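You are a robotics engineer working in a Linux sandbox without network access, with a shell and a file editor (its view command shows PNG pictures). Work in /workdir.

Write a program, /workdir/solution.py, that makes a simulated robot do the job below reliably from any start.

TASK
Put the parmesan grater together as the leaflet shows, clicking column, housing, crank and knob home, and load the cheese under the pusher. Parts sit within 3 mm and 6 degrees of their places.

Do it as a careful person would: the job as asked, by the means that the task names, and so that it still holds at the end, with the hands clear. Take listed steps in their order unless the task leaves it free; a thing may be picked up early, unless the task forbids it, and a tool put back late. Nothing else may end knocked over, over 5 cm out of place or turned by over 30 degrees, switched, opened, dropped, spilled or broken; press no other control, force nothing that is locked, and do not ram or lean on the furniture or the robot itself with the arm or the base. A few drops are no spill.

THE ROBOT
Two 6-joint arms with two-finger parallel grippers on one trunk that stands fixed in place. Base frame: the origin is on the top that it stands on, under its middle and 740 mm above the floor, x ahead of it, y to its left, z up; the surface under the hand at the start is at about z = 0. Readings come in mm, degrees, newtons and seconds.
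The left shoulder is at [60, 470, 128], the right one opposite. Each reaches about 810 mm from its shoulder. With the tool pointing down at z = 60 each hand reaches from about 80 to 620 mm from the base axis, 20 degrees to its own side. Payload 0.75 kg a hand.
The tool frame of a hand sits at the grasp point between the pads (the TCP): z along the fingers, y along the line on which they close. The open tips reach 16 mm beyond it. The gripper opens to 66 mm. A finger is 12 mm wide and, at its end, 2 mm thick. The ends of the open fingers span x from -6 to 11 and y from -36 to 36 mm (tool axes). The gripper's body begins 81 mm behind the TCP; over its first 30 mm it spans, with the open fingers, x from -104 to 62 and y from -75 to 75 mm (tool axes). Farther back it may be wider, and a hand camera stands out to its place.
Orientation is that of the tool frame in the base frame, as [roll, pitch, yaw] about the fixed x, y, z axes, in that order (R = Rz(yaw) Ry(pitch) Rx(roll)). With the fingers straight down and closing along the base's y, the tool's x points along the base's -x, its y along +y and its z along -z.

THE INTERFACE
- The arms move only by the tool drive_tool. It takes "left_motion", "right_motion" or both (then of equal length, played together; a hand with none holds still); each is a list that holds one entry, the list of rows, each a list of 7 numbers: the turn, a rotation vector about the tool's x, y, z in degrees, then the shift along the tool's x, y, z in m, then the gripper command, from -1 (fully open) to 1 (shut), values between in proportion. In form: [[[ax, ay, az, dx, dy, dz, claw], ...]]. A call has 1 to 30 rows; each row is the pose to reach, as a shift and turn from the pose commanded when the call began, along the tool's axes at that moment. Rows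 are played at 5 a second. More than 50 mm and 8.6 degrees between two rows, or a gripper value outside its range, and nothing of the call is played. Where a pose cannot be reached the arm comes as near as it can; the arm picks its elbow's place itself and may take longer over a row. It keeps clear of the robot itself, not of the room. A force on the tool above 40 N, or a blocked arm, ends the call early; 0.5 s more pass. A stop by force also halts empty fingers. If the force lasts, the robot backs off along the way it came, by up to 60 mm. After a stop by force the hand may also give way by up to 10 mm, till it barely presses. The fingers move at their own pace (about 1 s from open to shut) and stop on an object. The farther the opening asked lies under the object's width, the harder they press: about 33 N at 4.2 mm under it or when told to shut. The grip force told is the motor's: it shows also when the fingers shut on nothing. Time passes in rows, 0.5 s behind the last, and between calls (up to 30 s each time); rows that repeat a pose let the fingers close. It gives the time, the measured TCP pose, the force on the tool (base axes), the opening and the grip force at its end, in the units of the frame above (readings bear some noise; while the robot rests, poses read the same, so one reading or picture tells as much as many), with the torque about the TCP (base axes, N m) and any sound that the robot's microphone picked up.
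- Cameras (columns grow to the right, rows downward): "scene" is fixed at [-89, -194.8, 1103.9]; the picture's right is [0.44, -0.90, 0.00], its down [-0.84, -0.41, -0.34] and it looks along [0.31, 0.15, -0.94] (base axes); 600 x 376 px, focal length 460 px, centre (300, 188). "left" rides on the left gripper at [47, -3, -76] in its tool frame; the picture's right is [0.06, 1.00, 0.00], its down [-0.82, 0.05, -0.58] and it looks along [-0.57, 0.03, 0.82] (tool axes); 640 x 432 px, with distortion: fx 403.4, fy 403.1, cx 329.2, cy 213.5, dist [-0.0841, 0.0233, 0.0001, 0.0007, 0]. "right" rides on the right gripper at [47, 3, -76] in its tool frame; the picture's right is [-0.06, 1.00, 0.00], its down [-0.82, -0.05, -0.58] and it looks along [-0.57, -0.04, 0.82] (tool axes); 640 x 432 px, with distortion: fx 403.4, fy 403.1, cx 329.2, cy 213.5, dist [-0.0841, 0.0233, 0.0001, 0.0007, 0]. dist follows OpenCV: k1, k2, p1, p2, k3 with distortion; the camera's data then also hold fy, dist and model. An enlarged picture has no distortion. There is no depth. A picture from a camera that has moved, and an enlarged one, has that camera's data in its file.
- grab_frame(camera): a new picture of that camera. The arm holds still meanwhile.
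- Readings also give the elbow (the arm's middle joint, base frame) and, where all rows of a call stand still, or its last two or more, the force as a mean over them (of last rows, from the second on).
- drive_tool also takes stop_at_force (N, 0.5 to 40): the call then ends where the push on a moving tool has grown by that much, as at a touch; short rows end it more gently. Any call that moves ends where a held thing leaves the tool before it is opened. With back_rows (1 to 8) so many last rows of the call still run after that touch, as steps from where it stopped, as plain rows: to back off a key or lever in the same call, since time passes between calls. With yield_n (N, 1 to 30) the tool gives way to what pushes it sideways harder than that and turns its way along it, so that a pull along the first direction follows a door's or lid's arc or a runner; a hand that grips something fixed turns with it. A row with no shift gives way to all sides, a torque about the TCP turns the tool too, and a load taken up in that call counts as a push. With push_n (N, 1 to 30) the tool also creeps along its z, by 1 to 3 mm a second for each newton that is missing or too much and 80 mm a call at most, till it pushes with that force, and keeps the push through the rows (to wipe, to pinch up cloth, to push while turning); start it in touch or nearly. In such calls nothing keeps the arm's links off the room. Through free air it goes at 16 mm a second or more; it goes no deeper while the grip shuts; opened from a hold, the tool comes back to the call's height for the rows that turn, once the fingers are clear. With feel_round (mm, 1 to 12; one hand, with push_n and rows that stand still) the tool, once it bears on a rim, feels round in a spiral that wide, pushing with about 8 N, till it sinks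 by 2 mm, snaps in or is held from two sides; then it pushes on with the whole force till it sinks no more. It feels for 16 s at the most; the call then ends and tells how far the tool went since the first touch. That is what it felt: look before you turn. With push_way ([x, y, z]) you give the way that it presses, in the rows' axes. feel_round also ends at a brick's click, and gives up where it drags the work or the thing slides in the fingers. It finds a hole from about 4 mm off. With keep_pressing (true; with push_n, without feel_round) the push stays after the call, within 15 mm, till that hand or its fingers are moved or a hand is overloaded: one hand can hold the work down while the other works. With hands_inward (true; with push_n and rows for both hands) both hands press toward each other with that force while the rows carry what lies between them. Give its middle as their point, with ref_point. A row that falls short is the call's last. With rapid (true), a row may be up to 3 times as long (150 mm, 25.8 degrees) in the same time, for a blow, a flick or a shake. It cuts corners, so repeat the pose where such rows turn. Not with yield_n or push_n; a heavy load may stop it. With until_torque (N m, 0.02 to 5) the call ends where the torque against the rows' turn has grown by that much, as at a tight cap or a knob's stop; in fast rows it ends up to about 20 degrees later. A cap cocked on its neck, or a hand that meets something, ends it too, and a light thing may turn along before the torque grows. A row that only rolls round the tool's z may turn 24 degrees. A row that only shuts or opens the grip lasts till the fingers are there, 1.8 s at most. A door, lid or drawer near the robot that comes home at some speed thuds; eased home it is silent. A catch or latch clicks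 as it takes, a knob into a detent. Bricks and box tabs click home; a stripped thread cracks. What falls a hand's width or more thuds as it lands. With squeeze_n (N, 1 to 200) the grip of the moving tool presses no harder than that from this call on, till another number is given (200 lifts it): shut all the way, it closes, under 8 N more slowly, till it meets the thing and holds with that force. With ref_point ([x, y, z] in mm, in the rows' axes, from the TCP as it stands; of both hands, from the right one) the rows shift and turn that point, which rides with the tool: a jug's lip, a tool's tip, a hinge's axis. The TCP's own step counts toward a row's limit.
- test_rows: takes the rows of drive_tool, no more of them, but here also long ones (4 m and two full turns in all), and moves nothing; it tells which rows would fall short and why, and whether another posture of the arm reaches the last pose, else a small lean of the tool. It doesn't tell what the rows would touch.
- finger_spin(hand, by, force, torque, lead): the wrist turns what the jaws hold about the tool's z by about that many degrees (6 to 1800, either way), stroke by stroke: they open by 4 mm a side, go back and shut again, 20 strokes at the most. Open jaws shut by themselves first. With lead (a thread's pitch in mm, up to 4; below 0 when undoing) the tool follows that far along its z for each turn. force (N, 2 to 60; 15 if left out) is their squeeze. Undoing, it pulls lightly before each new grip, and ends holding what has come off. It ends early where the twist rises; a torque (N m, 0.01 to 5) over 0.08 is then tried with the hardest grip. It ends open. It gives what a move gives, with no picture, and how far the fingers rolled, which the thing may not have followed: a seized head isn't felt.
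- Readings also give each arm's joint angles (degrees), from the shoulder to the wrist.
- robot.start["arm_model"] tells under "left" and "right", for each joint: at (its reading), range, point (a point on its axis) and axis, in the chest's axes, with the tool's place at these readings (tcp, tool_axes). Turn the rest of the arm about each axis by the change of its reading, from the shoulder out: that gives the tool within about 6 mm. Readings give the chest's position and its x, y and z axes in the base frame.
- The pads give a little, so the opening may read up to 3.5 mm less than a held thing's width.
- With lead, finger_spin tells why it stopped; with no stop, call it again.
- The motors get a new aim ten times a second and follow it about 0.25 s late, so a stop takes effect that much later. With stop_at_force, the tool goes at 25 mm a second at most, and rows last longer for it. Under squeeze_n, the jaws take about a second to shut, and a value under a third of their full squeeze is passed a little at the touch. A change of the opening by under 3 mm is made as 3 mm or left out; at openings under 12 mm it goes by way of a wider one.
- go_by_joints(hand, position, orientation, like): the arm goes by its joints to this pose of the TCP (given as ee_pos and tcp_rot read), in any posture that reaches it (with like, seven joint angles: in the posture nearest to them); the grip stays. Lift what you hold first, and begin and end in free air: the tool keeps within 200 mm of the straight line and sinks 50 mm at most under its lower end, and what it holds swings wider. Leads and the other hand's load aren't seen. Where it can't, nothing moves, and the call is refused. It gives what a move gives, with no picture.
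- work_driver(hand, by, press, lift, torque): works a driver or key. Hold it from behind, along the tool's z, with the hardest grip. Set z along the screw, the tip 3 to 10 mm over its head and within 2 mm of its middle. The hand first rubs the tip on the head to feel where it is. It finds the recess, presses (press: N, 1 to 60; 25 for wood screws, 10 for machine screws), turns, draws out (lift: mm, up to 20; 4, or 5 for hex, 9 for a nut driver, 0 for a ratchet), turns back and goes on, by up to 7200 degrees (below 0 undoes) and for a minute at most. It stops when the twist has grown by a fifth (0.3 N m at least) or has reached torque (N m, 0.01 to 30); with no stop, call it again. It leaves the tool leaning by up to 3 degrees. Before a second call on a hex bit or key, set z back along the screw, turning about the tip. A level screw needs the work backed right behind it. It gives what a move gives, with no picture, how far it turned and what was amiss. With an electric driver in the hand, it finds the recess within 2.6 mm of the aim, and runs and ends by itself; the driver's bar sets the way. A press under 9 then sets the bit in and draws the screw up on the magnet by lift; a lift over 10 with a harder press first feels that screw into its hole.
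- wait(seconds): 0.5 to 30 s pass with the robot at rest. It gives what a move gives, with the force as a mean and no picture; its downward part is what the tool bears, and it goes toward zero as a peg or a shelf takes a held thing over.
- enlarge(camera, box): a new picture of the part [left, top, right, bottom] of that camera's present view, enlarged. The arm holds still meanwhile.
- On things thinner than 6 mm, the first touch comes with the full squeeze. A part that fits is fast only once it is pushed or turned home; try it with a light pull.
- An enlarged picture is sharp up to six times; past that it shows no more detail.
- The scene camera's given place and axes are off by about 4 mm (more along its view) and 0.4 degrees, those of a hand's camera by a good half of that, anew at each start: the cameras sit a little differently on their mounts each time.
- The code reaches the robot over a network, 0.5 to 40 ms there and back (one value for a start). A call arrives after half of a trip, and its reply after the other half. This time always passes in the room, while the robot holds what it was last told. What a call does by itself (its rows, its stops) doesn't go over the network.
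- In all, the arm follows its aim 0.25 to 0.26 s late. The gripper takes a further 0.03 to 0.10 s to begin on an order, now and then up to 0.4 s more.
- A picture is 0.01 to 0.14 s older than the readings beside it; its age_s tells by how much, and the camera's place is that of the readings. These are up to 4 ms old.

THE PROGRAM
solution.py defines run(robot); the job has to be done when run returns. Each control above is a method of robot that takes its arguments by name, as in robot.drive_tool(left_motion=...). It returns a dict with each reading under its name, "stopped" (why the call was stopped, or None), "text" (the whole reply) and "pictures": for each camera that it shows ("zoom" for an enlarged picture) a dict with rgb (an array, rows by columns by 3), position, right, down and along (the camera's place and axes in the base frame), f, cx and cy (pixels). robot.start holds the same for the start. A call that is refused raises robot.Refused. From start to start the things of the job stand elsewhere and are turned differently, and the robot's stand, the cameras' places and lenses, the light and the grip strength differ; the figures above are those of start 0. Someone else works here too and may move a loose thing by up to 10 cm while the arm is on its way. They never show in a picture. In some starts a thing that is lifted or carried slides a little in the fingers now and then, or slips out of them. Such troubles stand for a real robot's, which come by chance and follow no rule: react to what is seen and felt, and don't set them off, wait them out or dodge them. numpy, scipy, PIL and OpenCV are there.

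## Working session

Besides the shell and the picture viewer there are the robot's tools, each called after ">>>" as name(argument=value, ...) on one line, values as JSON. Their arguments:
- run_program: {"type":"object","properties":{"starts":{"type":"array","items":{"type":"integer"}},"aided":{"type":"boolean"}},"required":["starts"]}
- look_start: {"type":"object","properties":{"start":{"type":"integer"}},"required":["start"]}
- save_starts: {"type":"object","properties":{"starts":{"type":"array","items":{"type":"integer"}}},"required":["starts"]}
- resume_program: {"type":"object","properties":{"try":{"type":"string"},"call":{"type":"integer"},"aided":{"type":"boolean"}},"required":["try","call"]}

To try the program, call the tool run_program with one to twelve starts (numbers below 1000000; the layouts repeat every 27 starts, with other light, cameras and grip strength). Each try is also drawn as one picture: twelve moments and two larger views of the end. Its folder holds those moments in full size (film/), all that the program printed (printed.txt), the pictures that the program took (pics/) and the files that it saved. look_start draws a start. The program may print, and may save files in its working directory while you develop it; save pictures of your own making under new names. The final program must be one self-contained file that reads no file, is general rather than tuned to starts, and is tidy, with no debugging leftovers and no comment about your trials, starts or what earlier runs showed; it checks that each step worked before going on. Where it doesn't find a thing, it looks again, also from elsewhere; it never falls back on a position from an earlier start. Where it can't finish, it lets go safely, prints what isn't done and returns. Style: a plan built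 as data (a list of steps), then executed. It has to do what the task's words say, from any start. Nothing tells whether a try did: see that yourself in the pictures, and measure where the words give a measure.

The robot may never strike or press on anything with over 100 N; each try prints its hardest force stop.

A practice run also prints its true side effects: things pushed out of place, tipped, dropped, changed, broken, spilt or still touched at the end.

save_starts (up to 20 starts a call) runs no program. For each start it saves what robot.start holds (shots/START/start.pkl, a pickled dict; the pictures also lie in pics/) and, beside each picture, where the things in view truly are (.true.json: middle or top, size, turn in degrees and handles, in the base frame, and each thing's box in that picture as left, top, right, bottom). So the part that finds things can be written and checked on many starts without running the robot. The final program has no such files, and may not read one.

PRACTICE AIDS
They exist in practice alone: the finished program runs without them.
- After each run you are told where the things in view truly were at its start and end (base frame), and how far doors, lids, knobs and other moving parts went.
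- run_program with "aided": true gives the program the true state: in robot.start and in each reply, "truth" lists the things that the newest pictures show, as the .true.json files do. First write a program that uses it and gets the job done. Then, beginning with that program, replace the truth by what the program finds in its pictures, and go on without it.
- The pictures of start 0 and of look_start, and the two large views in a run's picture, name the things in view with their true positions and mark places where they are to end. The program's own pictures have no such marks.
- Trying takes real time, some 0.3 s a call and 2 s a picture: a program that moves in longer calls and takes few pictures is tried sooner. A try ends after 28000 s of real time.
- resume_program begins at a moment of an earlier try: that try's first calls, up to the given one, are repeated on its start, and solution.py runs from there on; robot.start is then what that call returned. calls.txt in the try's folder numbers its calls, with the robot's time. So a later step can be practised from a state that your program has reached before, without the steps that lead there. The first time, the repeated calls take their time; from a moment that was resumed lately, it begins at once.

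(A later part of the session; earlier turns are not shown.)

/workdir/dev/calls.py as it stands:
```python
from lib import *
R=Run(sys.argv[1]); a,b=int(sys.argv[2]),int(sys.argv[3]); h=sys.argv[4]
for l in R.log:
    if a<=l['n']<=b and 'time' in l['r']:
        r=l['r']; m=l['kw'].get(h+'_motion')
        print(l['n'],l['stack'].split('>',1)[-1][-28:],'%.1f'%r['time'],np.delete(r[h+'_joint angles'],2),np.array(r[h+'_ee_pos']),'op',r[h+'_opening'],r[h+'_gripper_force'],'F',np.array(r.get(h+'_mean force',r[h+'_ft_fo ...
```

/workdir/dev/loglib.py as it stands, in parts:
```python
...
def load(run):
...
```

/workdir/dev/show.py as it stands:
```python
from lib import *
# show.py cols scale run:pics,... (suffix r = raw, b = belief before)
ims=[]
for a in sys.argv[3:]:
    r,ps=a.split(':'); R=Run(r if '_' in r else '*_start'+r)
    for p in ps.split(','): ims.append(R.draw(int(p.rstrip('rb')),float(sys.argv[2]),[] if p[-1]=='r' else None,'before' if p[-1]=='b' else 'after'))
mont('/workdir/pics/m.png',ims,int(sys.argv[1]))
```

>>> run_program(starts=[31,43,47,37,36,52,51,44,33,38], aided=true)

```text
start 31: the program did not end by itself; ended at 83 s after 49 calls; force stops 0; side effects: none; picture: runs/018_start31/film.png
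truly, at the start (base frame, mm): grater base middle [327.0, 62.0, 19.0], turned -91.0 degrees; cheese bowl middle [392.0, 305.0, 35.0], turned -90.0 degrees; grating drum middle [228.0, 326.0, 46.0], turned -69.0 degrees; grater hopper middle [348.0, -253.0, 28.0], turned 1.0 degrees; parmesan chunk middle [335.0, 469.0, 16.0], turned -109.0 degrees; cheese pusher middle [329.0, -99.0, 45.0], turned -85.0 degrees; grater column middle [112.0, -255.0, 15.0], turned -165.0 degrees; grater housing middle [440.0, -110.0, 71.0], turned -14.0 degrees; grater crank middle [207.0, -295.0, 26.0], turned -115.0 degrees; grater knob middle [165.0, -78.0, 12.0], turned -97.0 degrees; small parts board middle [320.0, 330.0, 13.0], turned -90.0 degrees; wide parts board middle [320.0, -190.0, 12.0], turned -90.0 degrees; leaflet middle [594.0, 82.0, 133.0], turned -90.0 degrees; roasting pan middle [550.0, 475.0, 12.0], turned -90.0 degrees; orange t-shirt middle [282.0, 636.0, 32.0], its own corners (two of the hem, then the upper outer ends) [[361.0, 640.0, 1.0], [289.0, 632.0, 1.0], [233.0, 734.0, 1.0], [336.0, 559.0, 1.0]], the middle of its top edge [198.0, 659.0, 5.0], 20% lying open
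truly, at the end (base frame, mm): grater base middle [327.0, 62.0, 19.0], turned -91.0 degrees; cheese bowl middle [392.0, 305.0, 35.0], turned -90.0 degrees; grating drum middle [228.0, 326.0, 46.0], turned -69.0 degrees; grater hopper middle [348.0, -253.0, 28.0], turned 1.0 degrees; parmesan chunk middle [335.0, 469.0, 16.0], turned -109.0 degrees; cheese pusher middle [329.0, -99.0, 45.0], turned -85.0 degrees; grater column middle [112.0, -255.0, 15.0], turned -165.0 degrees; grater housing middle [440.0, -110.0, 71.0], turned -14.0 degrees; grater crank middle [207.0, -295.0, 26.0], turned -115.0 degrees; grater knob middle [165.0, -78.0, 12.0], turned -97.0 degrees; small parts board middle [320.0, 330.0, 13.0], turned -90.0 degrees; red napkin middle [298.0, -518.0, 20.0], its own corners [[263.0, -462.0, 1.0], [216.0, -531.0, 3.0], [271.0, -599.0, 16.0], [410.0, -434.0, 24.0]], 24% lying open; wide parts board middle [320.0, -190.0, 12.0], turned -90.0 degrees; roasting pan middle [550.0, 475.0, 12.0], turned -90.0 degrees; orange t-shirt middle [282.0, 636.0, 32.0], its own corners (two of the hem, then the upper outer ends) [[361.0, 640.0, 1.0], [289.0, 632.0, 1.0], [233.0, 734.0, 1.0], [336.0, 559.0, 1.0]], the middle of its top edge [198.0, 659.0, 5.0], 20% lying open; table caddy middle [547.0, -513.0, 13.0], turned -90.0 degrees

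start 43: the program did not end by itself; ended at 87 s after 50 calls; force stops 0; side effects: none; picture: runs/018_start43/film.png
truly, at the start (base frame, mm): grater base middle [309.0, -12.0, 19.0], turned -96.0 degrees; cheese bowl middle [409.0, 271.0, 35.0], turned 166.0 degrees; grating drum middle [228.0, 226.0, 46.0], turned -64.0 degrees; grater hopper middle [420.0, -371.0, 28.0], turned 153.0 degrees; parmesan chunk middle [274.0, 350.0, 21.0], turned 96.0 degrees; cheese pusher middle [527.0, -286.0, 19.0], turned -171.0 degrees; grater column middle [89.0, -303.0, 19.0], turned 91.0 degrees; grater housing middle [457.0, -200.0, 71.0], turned 75.0 degrees; grater crank middle [232.0, -351.0, 26.0], turned -109.0 degrees; grater knob middle [287.0, -311.0, 29.0], turned -9.0 degrees; wide parts board middle [326.0, -286.0, 12.0], turned -94.0 degrees; small parts board middle [320.0, 230.0, 13.0], turned -90.0 degrees; leaflet middle [611.0, -41.0, 133.0], turned -91.0 degrees; roasting pan middle [550.0, 375.0, 12.0], turned -90.0 degrees
truly, at the end (base frame, mm): grater base middle [309.0, -12.0, 19.0], turned -96.0 degrees; cheese bowl middle [409.0, 271.0, 35.0], turned 166.0 degrees; grating drum middle [228.0, 226.0, 46.0], turned -64.0 degrees; grater hopper middle [420.0, -371.0, 28.0], turned 153.0 degrees; cheese pusher middle [527.0, -286.0, 19.0], turned -171.0 degrees; grater column middle [89.0, -303.0, 19.0], turned 91.0 degrees; grater housing middle [457.0, -200.0, 71.0], turned 75.0 degrees; grater crank middle [232.0, -351.0, 26.0], turned -109.0 degrees; grater knob middle [287.0, -311.0, 29.0], turned -9.0 degrees; wide parts board middle [326.0, -286.0, 12.0], turned -94.0 degrees; small parts board middle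 [320.0, 230.0, 13.0], turned -90.0 degrees; orange t-shirt middle [282.0, 536.0, 32.0], its own corners (two of the hem, then the upper outer ends) [[361.0, 540.0, 1.0], [289.0, 532.0, 1.0], [233.0, 634.0, 1.0], [337.0, 459.0, 1.0]], the middle of its top edge [198.0, 559.0, 5.0], 20% lying open; roasting pan middle [550.0, 375.0, 12.0], turned -90.0 degrees; red napkin middle [297.0, -618.0, 20.0], its own corners [[263.0, -562.0, 1.0], [216.0, -631.0, 3.0], [271.0, -699.0, 16.0], [409.0, -534.0, 24.0]], 24% lying open

start 47: the program did not end by itself; ended at 85 s after 51 calls; force stops 0; side effects: none; picture: runs/018_start47/film.png
truly, at the start (base frame, mm): grater base middle [296.0, -9.0, 19.0], turned -84.0 degrees; cheese bowl middle [372.0, 275.0, 35.0], turned 18.0 degrees; grating drum middle [216.0, 236.0, 46.0], turned -73.0 degrees; grater hopper middle [442.0, -402.0, 24.0], turned 28.0 degrees; parmesan chunk middle [274.0, 327.0, 28.0], turned -100.0 degrees; cheese pusher middle [319.0, -279.0, 45.0], turned -72.0 degrees; grater column middle [111.0, -170.0, 15.0], turned -55.0 degrees; grater housing middle [450.0, -215.0, 71.0], turned -69.0 degrees; grater crank middle [209.0, -368.0, 26.0], turned 102.0 degrees; grater knob middle [314.0, -426.0, 12.0], turned -179.0 degrees; wide parts board middle [320.0, -290.0, 12.0], turned -90.0 degrees; small parts board middle [308.0, 238.0, 13.0], turned -91.0 degrees; leaflet middle [606.0, -45.0, 133.0], turned -89.0 degrees
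truly, at the end (base frame, mm): grater base middle [296.0, -9.0, 19.0], turned -84.0 degrees; cheese bowl middle [372.0, 275.0, 35.0], turned 18.0 degrees; grating drum middle [216.0, 236.0, 46.0], turned -73.0 degrees; grater hopper middle [442.0, -402.0, 24.0], turned 28.0 degrees; parmesan chunk middle [274.0, 327.0, 28.0], turned -100.0 degrees; cheese pusher middle [319.0, -279.0, 45.0], turned -72.0 degrees; grater column middle [111.0, -170.0, 15.0], turned -55.0 degrees; grater housing middle [450.0, -215.0, 71.0], turned -69.0 degrees; grater crank middle [209.0, -368.0, 26.0], turned 102.0 degrees; grater knob middle [314.0, -426.0, 12.0], turned -179.0 degrees; wide parts board middle [320.0, -290.0, 12.0], turned -90.0 degrees; small parts board middle [308.0, 238.0, 13.0], turned -91.0 degrees; orange t-shirt middle [282.0, 536.0, 32.0], its own corners (two of the hem, then the upper outer ends) [[361.0, 540.0, 1.0], [289.0, 532.0, 1.0], [233.0, 634.0, 1.0], [337.0, 459.0, 1.0]], the middle of its top edge [198.0, 559.0, 5.0], 20% lying open; roasting pan middle [550.0, 375.0, 12.0], turned -90.0 degrees; red napkin middle [297.0, -618.0, 20.0], its own corners [[263.0, -562.0, 1.0], [216.0, -631.0, 3.0], [271.0, -699.0, 16.0], [409.0, -534.0, 24.0]], 24% lying open

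start 37: the program ran to its end; ended at 852 s after 550 calls; force stops 0; side effects: none; picture: runs/018_start37/film.png
truly, at the start (base frame, mm): grater base middle [319.0, 80.0, 19.0], turned -107.0 degrees; cheese bowl middle [394.0, 380.0, 35.0], turned -180.0 degrees; grating drum middle [218.0, 376.0, 46.0], turned -80.0 degrees; grater hopper middle [379.0, -277.0, 28.0], turned -90.0 degrees; parmesan chunk middle [273.0, 348.0, 28.0], turned 12.0 degrees; cheese pusher middle [291.0, -97.0, 45.0], turned -54.0 degrees; grater column middle [156.0, -293.0, 41.0], turned 96.0 degrees; grater housing middle [369.0, -182.0, 71.0], turned 121.0 degrees; grater crank middle [159.0, -181.0, 21.0], turned -34.0 degrees; grater knob middle [287.0, -225.0, 29.0], turned -136.0 degrees; red napkin middle [297.0, -518.0, 20.0], its own corners [[263.0, -462.0, 1.0], [216.0, -531.0, 3.0], [271.0, -599.0, 16.0], [409.0, -434.0, 24.0]], 24% lying open; small parts board middle [309.0, 362.0, 13.0], turned -101.0 degrees; table caddy middle [547.0, -513.0, 13.0], turned -90.0 degrees; leaflet middle [602.0, 27.0, 133.0], turned -91.0 degrees; wide parts board middle [320.0, -190.0, 12.0], turned -90.0 degrees
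truly, at the end (base frame, mm): grater base middle [318.0, 80.0, 19.0], turned -107.0 degrees; cheese bowl middle [333.0, 123.0, 41.0], turned -33.0 degrees; grating drum middle [307.0, 44.0, 132.0], turned -18.0 degrees; grater hopper middle [306.0, 41.0, 206.0], turned 73.0 degrees; parmesan chunk middle [307.0, 39.0, 171.0], turned -107.0 degrees; cheese pusher middle [308.0, 41.0, 219.0], turned 163.0 degrees; grater column middle [306.0, 40.0, 59.0], turned -107.0 degrees; grater housing middle [306.0, 40.0, 143.0], turned -107.0 degrees; grater crank middle [291.0, -6.0, 103.0], turned 170.0 degrees; grater knob middle [287.0, -18.0, 70.0], turned 163.0 degrees; small parts board middle [309.0, 362.0, 13.0], turned -101.0 degrees; red napkin middle [297.0, -518.0, 20.0], its own corners [[263.0, -462.0, 1.0], [216.0, -531.0, 3.0], [271.0, -599.0, 16.0], [409.0, -434.0, 24.0]], 24% lying open; wide parts board middle [320.0, -190.0, 12.0], turned -90.0 degrees; orange t-shirt middle [282.0, 636.0, 32.0], its own corners (two of the hem, then the upper outer ends) [[361.0, 640.0, 1.0], [289.0, 632.0, 1.0], [233.0, 734.0, 1.0], [337.0, 559.0, 1.0]], the middle of its top edge [198.0, 659.0, 5.0], 20% lying open; roasting pan middle [550.0, 475.0, 12.0], turned -90.0 degrees; table caddy middle [547.0, -513.0, 13.0], turned -90.0 degrees
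crank: the crank is no longer where it was
The grater is put together and loaded.

start 36: the program did not end by itself; ended at 83 s after 49 calls; force stops 0; side effects: none; picture: runs/018_start36/film.png
truly, at the start (base frame, mm): grater base middle [291.0, -29.0, 19.0], turned -109.0 degrees; cheese bowl middle [383.0, 327.0, 35.0], turned -15.0 degrees; grating drum middle [204.0, 283.0, 46.0], turned -75.0 degrees; grater hopper middle [368.0, -353.0, 28.0], turned -164.0 degrees; parmesan chunk middle [298.0, 228.0, 28.0], turned 106.0 degrees; cheese pusher middle [311.0, -261.0, 45.0], turned -37.0 degrees; grater column middle [195.0, -269.0, 53.0], turned 53.0 degrees; grater housing middle [389.0, -250.0, 71.0], turned -86.0 degrees; grater crank middle [173.0, -348.0, 23.0], turned 46.0 degrees; grater knob middle [436.0, -185.0, 29.0], turned -86.0 degrees; wide parts board middle [317.0, -297.0, 12.0], turned -86.0 degrees; leaflet middle [601.0, -43.0, 133.0], turned -89.0 degrees; small parts board middle [296.0, 278.0, 13.0], turned -96.0 degrees; roasting pan middle [550.0, 375.0, 12.0], turned -90.0 degrees
truly, at the end (base frame, mm): grater base middle [291.0, -29.0, 19.0], turned -109.0 degrees; cheese bowl middle [383.0, 327.0, 35.0], turned -15.0 degrees; grating drum middle [204.0, 283.0, 46.0], turned -75.0 degrees; grater hopper middle [368.0, -353.0, 28.0], turned -164.0 degrees; parmesan chunk middle [298.0, 228.0, 28.0], turned 106.0 degrees; cheese pusher middle [311.0, -261.0, 45.0], turned -37.0 degrees; grater column middle [195.0, -269.0, 53.0], turned 53.0 degrees; grater housing middle [389.0, -250.0, 71.0], turned -86.0 degrees; grater crank middle [173.0, -348.0, 23.0], turned 46.0 degrees; grater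 knob middle [436.0, -185.0, 29.0], turned -86.0 degrees; wide parts board middle [317.0, -297.0, 12.0], turned -86.0 degrees; small parts board middle [296.0, 278.0, 13.0], turned -96.0 degrees; orange t-shirt middle [282.0, 536.0, 32.0], its own corners (two of the hem, then the upper outer ends) [[361.0, 540.0, 1.0], [289.0, 532.0, 1.0], [233.0, 634.0, 1.0], [337.0, 459.0, 1.0]], the middle of its top edge [198.0, 559.0, 5.0], 20% lying open; roasting pan middle [550.0, 375.0, 12.0], turned -90.0 degrees; red napkin middle [297.0, -618.0, 20.0], its own corners [[263.0, -562.0, 1.0], [216.0, -631.0, 3.0], [271.0, -699.0, 16.0], [409.0, -534.0, 24.0]], 24% lying open

start 52: the program ran to its end; ended at 782 s after 484 calls; force stops 0; side effects: none; picture: runs/018_start52/film.png
truly, at the start (base frame, mm): grater base middle [267.0, 43.0, 19.0], turned -89.0 degrees; cheese bowl middle [368.0, 328.0, 35.0], turned 37.0 degrees; grating drum middle [228.0, 276.0, 46.0], turned -73.0 degrees; grater hopper middle [404.0, -280.0, 28.0], turned -18.0 degrees; parmesan chunk middle [264.0, 421.0, 16.0], turned 88.0 degrees; cheese pusher middle [315.0, -182.0, 45.0], turned -10.0 degrees; grater column middle [111.0, -198.0, 19.0], turned 118.0 degrees; grater housing middle [438.0, -150.0, 71.0], turned -7.0 degrees; grater crank middle [161.0, -224.0, 21.0], turned 167.0 degrees; grater knob middle [322.0, -257.0, 29.0], turned 165.0 degrees; small parts board middle [320.0, 280.0, 13.0], turned -90.0 degrees; wide parts board middle [320.0, -240.0, 12.0], turned -90.0 degrees; leaflet middle [605.0, -23.0, 133.0], turned -88.0 degrees; roasting pan middle [550.0, 425.0, 12.0], turned -90.0 degrees; orange t-shirt middle [282.0, 586.0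, 32.0], its own corners (two of the hem, then the upper outer ends) [[361.0, 590.0, 1.0], [289.0, 582.0, 1.0], [233.0, 684.0, 1.0], [337.0, 509.0, 1.0]], the middle of its top edge [198.0, 609.0, 5.0], 20% lying open
truly, at the end (base frame, mm): grater base middle [268.0, 43.0, 19.0], turned -89.0 degrees; cheese bowl middle [265.0, 88.0, 41.0], turned 85.0 degrees; grating drum middle [268.0, 5.0, 132.0], turned 2.0 degrees; grater hopper middle [268.0, 1.0, 206.0], turned 92.0 degrees; parmesan chunk middle [269.0, 0.0, 171.0], turned 2.0 degrees; cheese pusher middle [270.0, 0.0, 220.0], turned -88.0 degrees; grater column middle [268.0, 1.0, 59.0], turned -89.0 degrees; grater housing middle [268.0, 1.0, 143.0], turned -88.0 degrees; grater crank middle [269.0, -47.0, 103.0], turned -179.0 degrees; grater knob middle [269.0, -59.0, 70.0], turned 2.0 degrees; small parts board middle [320.0, 280.0, 13.0], turned -90.0 degrees; wide parts board middle [320.0, -240.0, 12.0], turned -90.0 degrees; red napkin middle [297.0, -568.0, 20.0], its own corners [[263.0, -512.0, 1.0], [216.0, -581.0, 3.0], [271.0, -649.0, 16.0], [409.0, -484.0, 24.0]], 24% lying open; orange t-shirt middle [281.0, 585.0, 31.0], its own corners (two of the hem, then the upper outer ends) [[361.0, 590.0, 1.0], [289.0, 582.0, 1.0], [233.0, 684.0, 1.0], [337.0, 509.0, 1.0]], the middle of its top edge [197.0, 610.0, 5.0], 20% lying open; roasting pan middle [550.0, 425.0, 12.0], turned -90.0 degrees; table caddy middle [547.0, -563.0, 13.0], turned -90.0 degrees
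The grater is put together and loaded.

start 51: the program did not end by itself; ended at 86 s after 50 calls; force stops 0; side effects: none; picture: runs/018_start51/film.png
truly, at the start (base frame, mm): grater base middle [319.0, -24.0, 19.0], turned -87.0 degrees; cheese bowl middle [405.0, 265.0, 35.0], turned -98.0 degrees; grating drum middle [220.0, 245.0, 46.0], turned -74.0 degrees; grater hopper middle [418.0, -400.0, 28.0], turned -9.0 degrees; cheese pusher middle [282.0, -269.0, 45.0], turned -44.0 degrees; grater column middle [116.0, -301.0, 15.0], turned -56.0 degrees; grater housing middle [441.0, -285.0, 71.0], turned -42.0 degrees; grater crank middle [228.0, -401.0, 26.0], turned 93.0 degrees; grater knob middle [335.0, -375.0, 29.0], turned 120.0 degrees; wide parts board middle [313.0, -334.0, 12.0], turned -86.0 degrees; small parts board middle [312.0, 244.0, 13.0], turned -93.0 degrees; leaflet middle [585.0, -14.0, 133.0], turned -90.0 degrees; roasting pan middle [550.0, 375.0, 12.0], turned -90.0 degrees; red napkin middle [297.0, -618.0, 20.0], its own corners [[263.0, -562.0, 1.0], [216.0, -631.0, 3.0], [271.0, -699.0, 16.0], [409.0, -534.0, 24.0]], 24% lying open
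truly, at the end (base frame, mm): grater base middle [319.0, -24.0, 19.0], turned -87.0 degrees; cheese bowl middle [405.0, 265.0, 35.0], turned -98.0 degrees; grating drum middle [220.0, 245.0, 46.0], turned -74.0 degrees; grater hopper middle [418.0, -400.0, 28.0], turned -9.0 degrees; parmesan chunk middle [191.0, 333.0, 28.0], turned -164.0 degrees; cheese pusher middle [282.0, -269.0, 45.0], turned -44.0 degrees; grater column middle [116.0, -301.0, 15.0], turned -56.0 degrees; grater housing middle [441.0, -285.0, 71.0], turned -42.0 degrees; grater crank middle [228.0, -401.0, 26.0], turned 93.0 degrees; grater knob middle [335.0, -375.0, 29.0], turned 120.0 degrees; wide parts board middle [313.0, -334.0, 12.0], turned -86.0 degrees; small parts board middle [312.0, 244.0, 13.0], turned -93.0 degrees; orange t-shirt middle [282.0, 536.0, 32.0], its own corners (two of the hem, then the upper outer ends) [[361.0, 540.0, 1.0], [289.0, 532.0, 1.0], [233.0, 634.0, 1.0], [337.0, 459.0, 1.0]], the middle of its top edge [198.0, 559.0, 5.0], 20% lying open; roasting pan middle [550.0, 375.0, 12.0], turned -90.0 degrees; red napkin middle [297.0, -618.0, 20.0], its own corners [[263.0, -562.0, 1.0], [216.0, -631.0, 3.0], [271.0, -699.0, 16.0], [409.0, -534.0, 24.0]], 24% lying open

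start 44: the program ran to its end; ended at 822 s after 532 calls; force stops 0; side effects: none; picture: runs/018_start44/film.png
truly, at the start (base frame, mm): grater base middle [277.0, 87.0, 19.0], turned -87.0 degrees; cheese bowl middle [350.0, 429.0, 35.0], turned -124.0 degrees; grating drum middle [216.0, 362.0, 46.0], turned -80.0 degrees; grater hopper middle [408.0, -300.0, 28.0], turned -50.0 degrees; parmesan chunk middle [441.0, 390.0, 28.0], turned 178.0 degrees; cheese pusher middle [218.0, -91.0, 45.0], turned -173.0 degrees; grater column middle [95.0, -170.0, 19.0], turned -102.0 degrees; grater housing middle [417.0, -104.0, 71.0], turned 179.0 degrees; grater crank middle [203.0, -274.0, 26.0], turned 117.0 degrees; grater knob middle [326.0, -124.0, 29.0], turned -69.0 degrees; wide parts board middle [320.0, -194.0, 12.0], turned -90.0 degrees; small parts board middle [308.0, 352.0, 13.0], turned -98.0 degrees; leaflet middle [607.0, 84.0, 133.0], turned -91.0 degrees; roasting pan middle [550.0, 475.0, 12.0], turned -90.0 degrees
truly, at the end (base frame, mm): grater base middle [277.0, 87.0, 19.0], turned -87.0 degrees; cheese bowl middle [275.0, 132.0, 41.0], turned -71.0 degrees; grating drum middle [279.0, 49.0, 132.0], turned -176.0 degrees; grater hopper middle [279.0, 45.0, 206.0], turned -176.0 degrees; cheese pusher middle [278.0, 45.0, 220.0], turned -176.0 degrees; grater column middle [279.0, 45.0, 59.0], turned 94.0 degrees; grater housing middle [279.0, 45.0, 143.0], turned -86.0 degrees; grater crank middle [282.0, -3.0, 103.0], turned -176.0 degrees; grater knob middle [282.0, -16.0, 70.0], turned 4.0 degrees; small parts board middle [307.0, 352.0, 13.0], turned -98.0 degrees; red napkin middle [298.0, -518.0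, 20.0], its own corners [[263.0, -462.0, 1.0], [216.0, -531.0, 3.0], [271.0, -599.0, 16.0], [410.0, -434.0, 24.0]], 24% lying open; wide parts board middle [320.0, -194.0, 12.0], turned -90.0 degrees; roasting pan middle [550.0, 475.0, 12.0], turned -90.0 degrees; orange t-shirt middle [282.0, 636.0, 32.0], its own corners (two of the hem, then the upper outer ends) [[361.0, 640.0, 1.0], [289.0, 632.0, 1.0], [233.0, 734.0, 1.0], [336.0, 559.0, 1.0]], the middle of its top edge [198.0, 659.0, 5.0], 20% lying open; table caddy middle [547.0, -513.0, 13.0], turned -90.0 degrees; leaflet middle [607.0, 84.0, 133.0], turned -91.0 degrees
The grater is put together and loaded.

start 33: the program ran to its end; ended at 737 s after 497 calls; force stops 0; side effects: none; picture: runs/018_start33/film.png
truly, at the start (base frame, mm): grater base middle [318.0, -15.0, 19.0], turned -87.0 degrees; cheese bowl middle [377.0, 266.0, 35.0], turned -162.0 degrees; grating drum middle [228.0, 226.0, 46.0], turned -71.0 degrees; grater hopper middle [455.0, -406.0, 24.0], turned 157.0 degrees; parmesan chunk middle [261.0, 367.0, 16.0], turned 0.0 degrees; cheese pusher middle [289.0, -326.0, 45.0], turned -23.0 degrees; grater column middle [149.0, -243.0, 41.0], turned 123.0 degrees; grater housing middle [455.0, -219.0, 71.0], turned -75.0 degrees; grater crank middle [194.0, -313.0, 26.0], turned -4.0 degrees; grater knob middle [369.0, -406.0, 17.0], turned -9.0 degrees; small parts board middle [320.0, 230.0, 13.0], turned -90.0 degrees; wide parts board middle [325.0, -285.0, 12.0], turned -89.0 degrees; leaflet middle [612.0, -48.0, 133.0], turned -90.0 degrees; roasting pan middle [550.0, 375.0, 12.0], turned -90.0 degrees
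truly, at the end (base frame, mm): grater base middle [318.0, -16.0, 19.0], turned -87.0 degrees; cheese bowl middle [317.0, 28.0, 41.0], turned -168.0 degrees; grating drum middle [320.0, -54.0, 132.0], turned -178.0 degrees; grater hopper middle [320.0, -57.0, 206.0], turned 2.0 degrees; parmesan chunk middle [320.0, -58.0, 171.0], turned 93.0 degrees; cheese pusher middle [318.0, -57.0, 220.0], turned -87.0 degrees; grater column middle [320.0, -58.0, 59.0], turned -87.0 degrees; grater housing middle [320.0, -58.0, 143.0], turned -87.0 degrees; grater crank middle [322.0, -106.0, 103.0], turned -178.0 degrees; grater knob middle [322.0, -118.0, 70.0], turned -177.0 degrees; wide parts board middle [325.0, -285.0, 12.0], turned -89.0 degrees; small parts board middle [320.0, 230.0, 13.0], turned -90.0 degrees; orange t-shirt middle [282.0, 536.0, 32.0], its own corners (two of the hem, then the upper outer ends) [[361.0, 540.0, 1.0], [289.0, 532.0, 1.0], [233.0, 634.0, 1.0], [337.0, 459.0, 1.0]], the middle of its top edge [198.0, 559.0, 5.0], 20% lying open; roasting pan middle [550.0, 375.0, 12.0], turned -90.0 degrees; red napkin middle [297.0, -618.0, 20.0], its own corners [[263.0, -562.0, 1.0], [216.0, -631.0, 3.0], [271.0, -699.0, 16.0], [409.0, -534.0, 24.0]], 24% lying open
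The grater is put together and loaded.

start 38: the program ran to its end; ended at 1316 s after 863 calls; force stops 0; side effects: none; picture: runs/018_start38/film.png
truly, at the start (base frame, mm): grater base middle [313.0, 98.0, 19.0], turned -88.0 degrees; cheese bowl middle [401.0, 334.0, 35.0], turned 8.0 degrees; grating drum middle [223.0, 343.0, 46.0], turned -66.0 degrees; grater hopper middle [443.0, -296.0, 25.0], turned -119.0 degrees; parmesan chunk middle [292.0, 295.0, 28.0], turned -52.0 degrees; cheese pusher middle [299.0, -223.0, 45.0], turned -113.0 degrees; grater column middle [231.0, -215.0, 53.0], turned -64.0 degrees; grater housing middle [431.0, -103.0, 71.0], turned 43.0 degrees; grater crank middle [130.0, -218.0, 14.0], turned -46.0 degrees; grater knob middle [308.0, -280.0, 29.0], turned 56.0 degrees; small parts board middle [315.0, 347.0, 13.0], turned -90.0 degrees; wide parts board middle [320.0, -190.0, 12.0], turned -90.0 degrees; leaflet middle [609.0, 79.0, 133.0], turned -88.0 degrees; roasting pan middle [550.0, 475.0, 12.0], turned -90.0 degrees
truly, at the end (base frame, mm): grater base middle [313.0, 98.0, 19.0], turned -88.0 degrees; cheese bowl middle [310.0, 141.0, 41.0], turned -20.0 degrees; grating drum middle [314.0, 60.0, 132.0], turned 0.0 degrees; grater hopper middle [317.0, 56.0, 210.0], turned 1.0 degrees; parmesan chunk middle [316.0, 57.0, 208.0], turned -179.0 degrees; cheese pusher middle [303.0, -221.0, 45.0], turned -115.0 degrees; grater column middle [314.0, 56.0, 59.0], turned 92.0 degrees; grater housing middle [314.0, 56.0, 143.0], turned -89.0 degrees; grater crank middle [315.0, 8.0, 103.0], turned -18.0 degrees; grater knob middle [316.0, -5.0, 70.0], turned -179.0 degrees;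 small parts board middle [315.0, 347.0, 13.0], turned -90.0 degrees; red napkin middle [298.0, -518.0, 20.0], its own corners [[263.0, -462.0, 1.0], [216.0, -531.0, 3.0], [271.0, -599.0, 16.0], [410.0, -434.0, 24.0]], 24% lying open; wide parts board middle [320.0, -190.0, 12.0], turned -90.0 degrees; orange t-shirt middle [282.0, 636.0, 32.0], its own corners (two of the hem, then the upper outer ends) [[361.0, 640.0, 1.0], [289.0, 632.0, 1.0], [233.0, 734.0, 1.0], [336.0, 559.0, 1.0]], the middle of its top edge [198.0, 659.0, 5.0], 20% lying open; roasting pan middle [550.0, 475.0, 12.0], turned -90.0 degrees; table caddy middle [547.0, -513.0, 13.0], turned -90.0 degrees
pusher: the right hand does not get where it should
pusher: the right hand does not get where it should
pusher: the right hand does not get where it should
pusher: the right hand does not get where it should
pusher: the right hand does not get where it should
pusher: the right hand does not get where it should
pusher: the right hand does not get where it should
pusher: the right hand does not get where it should
pusher: the right hand does not get where it should
Not done: pusher
```

```bash
cd /workdir; sed -n '/STEP hopper/,/STEP pusher/p' runs/018_start38/trace.txt | grep -E "feed|inserted|fit|grip|hold|TEXT|hopper|sits|vote|settle" | cut -c1-170 | sed -n 1,110p
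```

```text
389 p106 602s STEP hopper
395 p108 618s find hopper 0.55 [107, 108] [ 441. -289.   26.] up [ 0.24 -0.16  0.96] [6.71 2.98 0.56]
395 p108 618s hold hopper right 2.25 [ 0.32  0.   -0.95] None
397 p109 622s track p109 right hopper True [0.81 0.94 0.99] [5.25 1.78 0.11]
398 p109 623s settle right [ 0.64  0.43  1.57  0.32 -0.07  0.27] lag [-0.14  0.04  0.12  0.21 -0.44 -0.12]
399 p110 623s track p110 right hopper True [0.82 1.   0.99] [ 4.74  1.44 -0.13]
400 p110 624s settle right [-0.48 -0.53  0.41  0.01 -0.03  0.08] lag [-0.11  0.08  0.12  0.36 -0.18 -0.15]
401 p111 624s track p111 right hopper True [0.83 1.   0.97] [ 4.7   1.33 -0.04]
401 p111 624s settle right [-0.39 -0.35  0.32 -0.28 -0.09 -0.02] lag [-0.11  0.08  0.12  0.36 -0.18 -0.15]
402 p111 626s grip hopper right opening 56.4 60 [  30.   13.  114.  -18.   39. -113.]
404 p112 628s track p112 right hopper True HELD [0.83 0.78 0.73] slip [ 1.   -0.38 -0.59] [0.71 0.06 0.87] [5.07 2.01 0.06]
404 p112 628s fit hopper 0.6 pad [-0.33  0.39 26.7 ] z [-0.5   0.01 -0.87] y [-0.01  1.    0.01]
408 p113 644s track p113 right hopper True HELD [0.81 0.76 0.71] slip [-0.    0.02 -0.04] [ 0.34 -0.28  0.13] [ 0.68 -0.13 -0.22]
409 p114 644s track p114 left hopper True [0.8  0.9  0.99] [ 0.41  0.36 -0.27]
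410 p114 645s settle right [ 0.24 -0.85  2.98  0.22  0.58  0.02] lag [-0.   -0.33  0.42  0.19 -0.5  -0.17]
411 p115 645s track p115 right hopper True HELD [0.81 0.76 0.71] slip [-0.06  0.01  0.17] [-0.05 -0.28 -0.08] [0.79 0.14 0.37]
412 p116 645s track p116 left hopper True [0.82 0.9  0.98] [0.78 0.98 0.11]
412 p116 645s settle right [ 0.   -0.88 -0.58  0.14  0.65  0.04] lag [-0.   -0.33  0.42  0.19 -0.5  -0.17]
413 p116 647s settle right [-0.75 -0.18  1.99 -0.08  0.11  0.06] lag [-0.   -0.24  0.08  0.24 -0.2  -0.11]
414 p117 647s track p117 right hopper True HELD [0.78 0.74 0.7 ] slip [-0.02 -0.07  0.06] [0.46 0.82 0.24] [ 0.88  0.19 -0.51]
414 p117 647s settle right [-0.21  0.28 -1.59  0.45 -0.74  0.01] lag [-0.   -0.24  0.08  0.24 -0.2  -0.11]
415 p117 648s feed right 10.88 F 0.0 [-0.56  1.08  0.15 -0.19] []
416 p117 649s feed right 5.41 F 0.0 [0.48 0.58 0.09 0.18] []
417 p117 650s feed right 2.05 F 0.0 [0.51 0.87 0.2  0.15] []
418 p117 651s feed right -0.26 F 0.0 [ 0.04  0.87 -0.09 -0.36] []
419 p117 652s feed right 5.09 F 0.0 [ 0.3  -0.39 -0.31 -0.33] []
420 p117 653s feed right 2.67 F 3.0 [ 0.38 -0.39 -0.13 -0.12] [-2.08 -3.77  4.76]
421 p117 655s feed right 2.48 F 3.0 [ 0.57 -0.42  0.23 -0.28] [-5.34 -8.61  4.52]
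422 p117 656s inserted hopper [0.57 0.11 0.49] -0.26 False
426 p118 661s track p118 right hopper True [0.86 0.89 0.98] [ 1.05 -0.96  0.11]
427 p119 661s track p119 left hopper True [0.87 1.   0.99] [ 1.12 -1.01  0.3 ]
427 p119 661s sits hopper 0.82 -0.29 0.4
433 p121 676s hold cheese left 2.07 [-0.15  0.2  -0.97] None
436 p122 683s settle left [ 0.81 -0.19 -0.88  0.75 -0.02  0.08] lag [ 0.   -0.06 -0.03  0.01  0.21 -0.08]
440 p123 686s settle left [-0.7  -0.31 -1.09  0.33 -0.33  0.38] lag [-0.24 -0.09  0.04 -0.11 -0.05  0.12]
441 p124 686s settle left [-0.94 -0.19 -0.46  0.9  -0.01  0.79] lag [-0.24 -0.09  0.04 -0.11 -0.05  0.12]
442 p124 690s grip cheese left opening 30.4 31 [ 41.   7. 120.  -3.  64. -11.]
444 p125 692s fit cheese 1.16 pad [-13.01  -0.14  15.16] z [ 0.97 -0.26 -0.01] y [-0.01 -0.   -1.  ]
447 p126 701s track p126 left hopper True [0.78 0.4  0.96] [ 1.13 -0.77  0.35]
448 p127 701s track p127 right hopper True [0.86 1.   0.98] [ 1.12 -0.7   0.38]
449 p127 703s settle left [-1.68  0.1   2.77  0.03 -0.12  0.  ] lag [-0.06 -0.    0.    0.05  0.1  -0.12]
450 p128 703s track p128 left hopper True [0.77 0.41 0.97] [ 1.01 -0.67  0.47]
451 p129 703s track p129 right hopper True [0.82 0.88 0.97] [ 0.97 -0.65  0.47]
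451 p129 703s settle left [-1.51 -0.01 -0.78  0.1  -0.25  0.09] lag [-0.06 -0.    0.    0.05  0.1  -0.12]
452 p129 704s settle left [-0.45 -1.15  2.24  0.08 -0.34  0.23] lag [-0.06 -0.19  0.11 -0.    0.06  0.17]
453 p130 704s track p130 left hopper True [0.76 0.4  0.97] [ 0.91 -0.61  0.52]
459 p130 710s settle left [-0.45 -0.29 -0.94 -0.    0.11 -0.01] lag [ 0.01 -0.17 -0.06  0.01 -0.25 -0.11]
460 p130 711s feed left 16.3 F 0.0 [-0.46 -0.55 -0.11  0.23] []
461 p130 712s feed left 13.9 F 0.0 [-0.43 -0.21 -0.02  0.23] []
462 p130 713s feed left 10.52 F 0.0 [-0.91 -0.15 -0.02  0.15] []
463 p130 714s feed left 6.47 F 0.0 [ 0.36  0.41  0.15 -0.01] []
464 p130 715s feed left 4.93 F 0.0 [-0.55  0.11  0.04  0.19] []
465 p130 716s feed left 1.66 F 0.0 [ 0.46 -0.02 -0.2  -0.05] []
466 p130 717s feed left 1.17 F 0.0 [ 0.67  0.54 -0.09 -0.06] []
467 p130 718s feed left -5.25 F 3.0 [ 0.95 -0.45  0.33 -0.4 ] [-0.23  0.64  2.56]
468 p130 720s inserted cheese [ 1.08 43.26  0.55] -5.25 False
474 p131 728s track p131 left hopper True [0.73 1.   0.84] [0.98 0.42 0.51]
474 p131 728s vote cheese 1.0
```

```bash
cd /workdir; sed -n '/STEP pusher/,$p' runs/018_start38/trace.txt | grep -E "feed|inserted|fit|grip|hold|TEXT|hopper|sits|vote|settle|MISH" | cut -c1-170 | sed -n 1,24p; rm -f pics/m.png; python dev/show.py 2 1 018_start38:130,131,138,139; python dev/calls.py 018_start38 465 473 left; cat > /tmp/t.py <<'EOF'
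import pickle
L=pickle.load(open('/workdir/runs/018_start38/log.pkl','rb'))
for e in L:
    if 450<e['n']<500:
        for t in e['r'].get('truth',[]):
            if t['name'] in('grater hopper','parmesan chunk'): print(e['n'],t['name'],t['centre'],t['yaw'],t['tilt'])
EOF
python /tmp/t.py
```

```text
479 p133 742s hold pusher right 2.07 [-0.66  0.26 -0.7 ] None
482 p134 747s settle right [ 1.1  -0.81 -2.26 -0.31 -0.23 -0.37] lag [-0.1  -0.    0.08  0.12  0.11 -0.29]
486 p135 750s settle right [-1.13  0.13 -0.58  0.15 -0.7   0.23] lag [-0.01 -0.2   0.21  0.13 -0.17 -0.25]
487 p136 750s settle right [-1.3   0.11  0.37  0.49 -0.76  0.09] lag [-0.01 -0.2   0.21  0.13 -0.17 -0.25]
488 p136 752s grip pusher right opening 40.9 42 [ 28.  24. 100.  29.  90.  37.]
490 p137 754s fit pusher 0.6 pad [ 0.06  0.65 58.51] z [ 0.01  0.74 -0.68] y [ 1.   -0.    0.01]
493 p138 762s track p138 right hopper True [0.8  0.3  0.73] [0.92 0.45 0.49]
494 p139 762s track p139 left hopper True [0.77 1.   0.75] [0.9  0.54 0.46]
495 p139 764s settle right [ 0.74 -1.71 -3.82 -0.13 -0.46  0.21] lag [ 0.07 -0.01  0.27 -0.06 -0.02 -0.11]
496 p140 764s track p140 right hopper True [0.65 0.21 0.88] [-0.03 -0.49 -0.51]
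497 p141 764s track p141 left hopper True [0.65 0.88 0.78] [-0.01 -0.49 -0.5 ]
498 p141 765s MISHAP the right hand does not get where it should settle assemble>fit><genexpr>>insert>settle
502 p141 774s feed right 25.36 F 0.0 [-1.24 -0.52  0.24 -0.11] []
503 p141 775s feed right 19.09 F 0.0 [ 0.42 -0.63  0.12  0.08] []
504 p141 776s feed right 15.37 F 0.0 [ 0.77 -0.1   0.06  0.02] []
505 p141 777s feed right 10.55 F 0.0 [-0.1   0.34  0.02 -0.14] []
506 p141 778s feed right 6.5 F 0.0 [-0.66  0.12  0.08 -0.06] []
507 p141 779s feed right 2.65 F 0.0 [ 0.1  -0.69 -0.3   0.35] []
508 p141 780s feed right 2.27 F 0.0 [ 0.3  -0.59 -0.31  0.15] []
509 p141 781s feed right 2.21 F 3.0 [ 0.14 -0.33 -0.36 -0.05] [ 0.82  0.85 10.32]
521 p144 807s hold pusher right 2.07 [-0.65  0.27 -0.71] None
524 p145 811s settle right [ 0.11 -0.05 -0.18 -0.29 -0.19 -0.06] lag [-0.02 -0.    0.13  0.15 -0.13 -0.12]
527 p146 814s settle right [-0.87 -0.37 -0.87 -0.09 -0.54 -0.03] lag [ 0.09 -0.19  0.29  0.08 -0.11 -0.25]
528 p147 814s settle right [-0.95 -0.18 -0.57 -0.12 -0.69 -0.11] lag [ 0.09 -0.19  0.29  0.08 -0.11 -0.25]
465 semble>fit>insert>feed>drive 715.9 [  64.9   20.5   60.2  -12.1   89.8 -117.9] [305.4  44.6 244. ] op 30.4 6.7 F [  5.9 -12.3   5. ] (2, array([ 0. ,  0.1,  0.4, -0.1, -0.3,  1.3,  1. ]))
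466 semble>fit>insert>feed>drive 716.8 [  64.9   20.5   60.4  -12.    89.7 -117.9] [304.9  44.8 243.5] op 30.4 7.2 F [ 1.2 -3.3  0.7] (2, array([-0. , -0.2, -0.4,  2.6, -1.8,  2.8,  1. ]))
467 semble>fit>insert>feed>drive 718.1 [  64.7   20.8   61.   -11.7   89.2 -117.9] [306.1  44.9 237. ] op 30.4 6.7 F [-0.23  0.64  2.56] (4, array([ 1.7, -1. ,  0.3, -3.4,  1.5, 16.3,  1. ]))
468 emble>fit>insert>relax>drive 719.5 [  64.7   20.8   61.   -11.7   89.2 -117.9] [306.1  44.9 237. ] op 30.4 6.9 F [ 1.9 -2.2  0.8] (4, array([-1. ,  0.6, -0.3,  0.7,  0.3, -8.2,  1. ]))
469 emble>fit>let_go>relax>drive 720.8 [  64.7   20.8   61.   -11.7   89.2 -117.9] [306.1  44.9 237.1] op 30.4 6.8 F [ 0.63 -0.56 -0.94] (4, array([0., 0., 0., 0., 0., 0., 1.]))
470 le>fit>let_go>set_jaws>drive 722.5 [  64.7   20.7   61.   -11.6   89.  -117.9] [305.9  44.1 237.1] op 36.3 0.0 F [ 2.59 -4.88  2.45] (3, array([ 0. ,  0. ,  0. ,  0. ,  0. ,  0. , -0.1]))
471 it>let_go>slide>follow>drive 724.5 [  65.9   22.5   49.9  -11.8   98.5 -118.6] [295.5  42.7 279.3] op 36.3 0.1 F [-4.9 11.9 -7.4] (7, array([  0.1,  -0.1,   0.5,  -0.6,   5.8, -41.3,  -0.1]))
472 and>park>travel>follow>drive 727.0 [  65.9   22.6   49.8  -11.8   98.5 -118.6] [295.5  42.4 279.5] op 36.3 0.1 F [-3.9 11.  -6.3] 
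473 _to_view>travel>follow>drive 728.2 [  62.7   20.    49.8  -20.5   89.6 -129.3] [353.7  52.3 318.2] op 66.0 0.0 F [ 3.9 -8.8  4.1] (2, array([ -4.1,  14.5,   6. ,  69.8, -16.2, -32.1,  -1. ]))
451 grater hopper [314.0, 56.0, 206.0] 1.0 0
451 parmesan chunk [313.0, 53.0, 247.0] -179.0 2
452 grater hopper [314.0, 56.0, 206.0] 1.0 0
452 parmesan chunk [314.0, 54.0, 240.0] -179.0 1
453 grater hopper [314.0, 56.0, 206.0] 1.0 0
453 parmesan chunk [314.0, 54.0, 240.0] -179.0 1
454 grater hopper [314.0, 56.0, 206.0] 1.0 0
454 parmesan chunk [313.0, 55.0, 237.0] -179.0 1
455 grater hopper [314.0, 56.0, 206.0] 1.0 0
455 parmesan chunk [311.0, 56.0, 237.0] -179.0 1
456 grater hopper [314.0, 56.0, 206.0] 1.0 0
456 parmesan chunk [312.0, 56.0, 238.0] -179.0 1
457 grater hopper [314.0, 56.0, 206.0] 1.0 0
457 parmesan chunk [314.0, 53.0, 239.0] -179.0 1
458 grater hopper [314.0, 56.0, 206.0] 1.0 0
458 parmesan chunk [314.0, 53.0, 239.0] -179.0 1
459 grater hopper [314.0, 56.0, 206.0] 1.0 0
459 parmesan chunk [313.0, 54.0, 240.0] -179.0 1
460 grater hopper [314.0, 56.0, 206.0] 1.0 0
460 parmesan chunk [313.0, 54.0, 237.0] -179.0 1
461 grater hopper [314.0, 56.0, 206.0] 1.0 0
461 parmesan chunk [313.0, 54.0, 235.0] -179.0 1
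462 grater hopper [314.0, 56.0, 206.0] 1.0 0
462 parmesan chunk [313.0, 54.0, 231.0] -179.0 1
463 grater hopper [314.0, 56.0, 206.0] 1.0 0
463 parmesan chunk [312.0, 55.0, 228.0] -179.0 1
464 grater hopper [314.0, 56.0, 206.0] 1.0 0
464 parmesan chunk [313.0, 54.0, 226.0] -179.0 1
465 grater hopper [314.0, 56.0, 206.0] 1.0 0
465 parmesan chunk [312.0, 55.0, 222.0] -179.0 1
466 grater hopper [314.0, 55.0, 206.0] 1.0 0
466 parmesan chunk [312.0, 55.0, 222.0] -179.0 1
467 grater hopper [314.0, 55.0, 206.0] 1.0 0
467 parmesan chunk [313.0, 55.0, 216.0] -179.0 6
468 grater hopper [314.0, 55.0, 206.0] 1.0 0
468 parmesan chunk [313.0, 55.0, 216.0] -179.0 6
469 grater hopper [314.0, 55.0, 206.0] 1.0 0
469 parmesan chunk [313.0, 55.0, 217.0] -179.0 6
470 grater hopper [314.0, 55.0, 206.0] 1.0 0
470 parmesan chunk [317.0, 55.0, 210.0] -179.0 24
471 grater hopper [314.0, 55.0, 206.0] 1.0 0
471 parmesan chunk [317.0, 55.0, 210.0] -179.0 24
472 grater hopper [314.0, 55.0, 206.0] 1.0 0
472 parmesan chunk [317.0, 55.0, 210.0] -179.0 24
473 grater hopper [314.0, 55.0, 206.0] 1.0 0
473 parmesan chunk [317.0, 55.0, 210.0] -179.0 24
474 grater hopper [314.0, 55.0, 206.0] 1.0 0
474 parmesan chunk [317.0, 55.0, 210.0] -179.0 24
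475 grater hopper [314.0, 55.0, 206.0] 1.0 0
475 parmesan chunk [317.0, 55.0, 210.0] -179.0 24
476 grater hopper [314.0, 55.0, 206.0] 1.0 0
476 parmesan chunk [317.0, 55.0, 210.0] -179.0 24
477 grater hopper [314.0, 55.0, 206.0] 1.0 0
477 parmesan chunk [317.0, 55.0, 210.0] -179.0 24
478 grater hopper [314.0, 55.0, 206.0] 1.0 0
478 parmesan chunk [317.0, 55.0, 210.0] -179.0 24
479 grater hopper [314.0, 55.0, 206.0] 1.0 0
479 parmesan chunk [317.0, 55.0, 210.0] -179.0 24
480 grater hopper [314.0, 55.0, 206.0] 1.0 0
480 parmesan chunk [317.0, 55.0, 210.0] -179.0 24
481 grater hopper [314.0, 55.0, 206.0] 1.0 0
481 parmesan chunk [317.0, 55.0, 210.0] -179.0 24
482 grater hopper [314.0, 55.0, 206.0] 1.0 0
482 parmesan chunk [317.0, 55.0, 210.0] -179.0 24
483 grater hopper [314.0, 55.0, 206.0] 1.0 0
483 parmesan chunk [317.0, 55.0, 210.0] -179.0 24
484 grater hopper [314.0, 55.0, 206.0] 1.0 0
484 parmesan chunk [317.0, 55.0, 210.0] -179.0 24
485 grater hopper [314.0, 55.0, 206.0] 1.0 0
485 parmesan chunk [317.0, 55.0, 210.0] -179.0 24
486 grater hopper [314.0, 55.0, 206.0] 1.0 0
486 parmesan chunk [317.0, 55.0, 210.0] -179.0 24
487 grater hopper [314.0, 55.0, 206.0] 1.0 0
487 parmesan chunk [317.0, 55.0, 210.0] -179.0 24
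488 grater hopper [314.0, 55.0, 206.0] 1.0 0
488 parmesan chunk [317.0, 55.0, 210.0] -179.0 24
489 grater hopper [314.0, 55.0, 206.0] 1.0 0
489 parmesan chunk [317.0, 55.0, 210.0] -179.0 24
490 grater hopper [314.0, 55.0, 206.0] 1.0 0
490 parmesan chunk [317.0, 55.0, 210.0] -179.0 24
491 grater hopper [314.0, 55.0, 206.0] 1.0 0
491 parmesan chunk [317.0, 55.0, 210.0] -179.0 24
492 grater hopper [314.0, 55.0, 206.0] 1.0 0
492 parmesan chunk [317.0, 55.0, 210.0] -179.0 24
493 grater hopper [314.0, 55.0, 206.0] 1.0 0
493 parmesan chunk [317.0, 55.0, 210.0] -179.0 24
494 grater hopper [314.0, 55.0, 206.0] 1.0 0
494 parmesan chunk [317.0, 55.0, 210.0] -179.0 24
495 grater hopper [315.0, 56.0, 207.0] 1.0 2
495 parmesan chunk [317.0, 55.0, 210.0] -179.0 26
496 grater hopper [315.0, 56.0, 207.0] 1.0 2
496 parmesan chunk [317.0, 55.0, 210.0] -179.0 26
497 grater hopper [315.0, 56.0, 207.0] 1.0 2
497 parmesan chunk [317.0, 55.0, 210.0] -179.0 26
498 grater hopper [315.0, 56.0, 207.0] 1.0 2
498 parmesan chunk [317.0, 55.0, 210.0] -179.0 26
499 grater hopper [315.0, 56.0, 207.0] 1.0 2
499 parmesan chunk [317.0, 55.0, 210.0] -179.0 26
```

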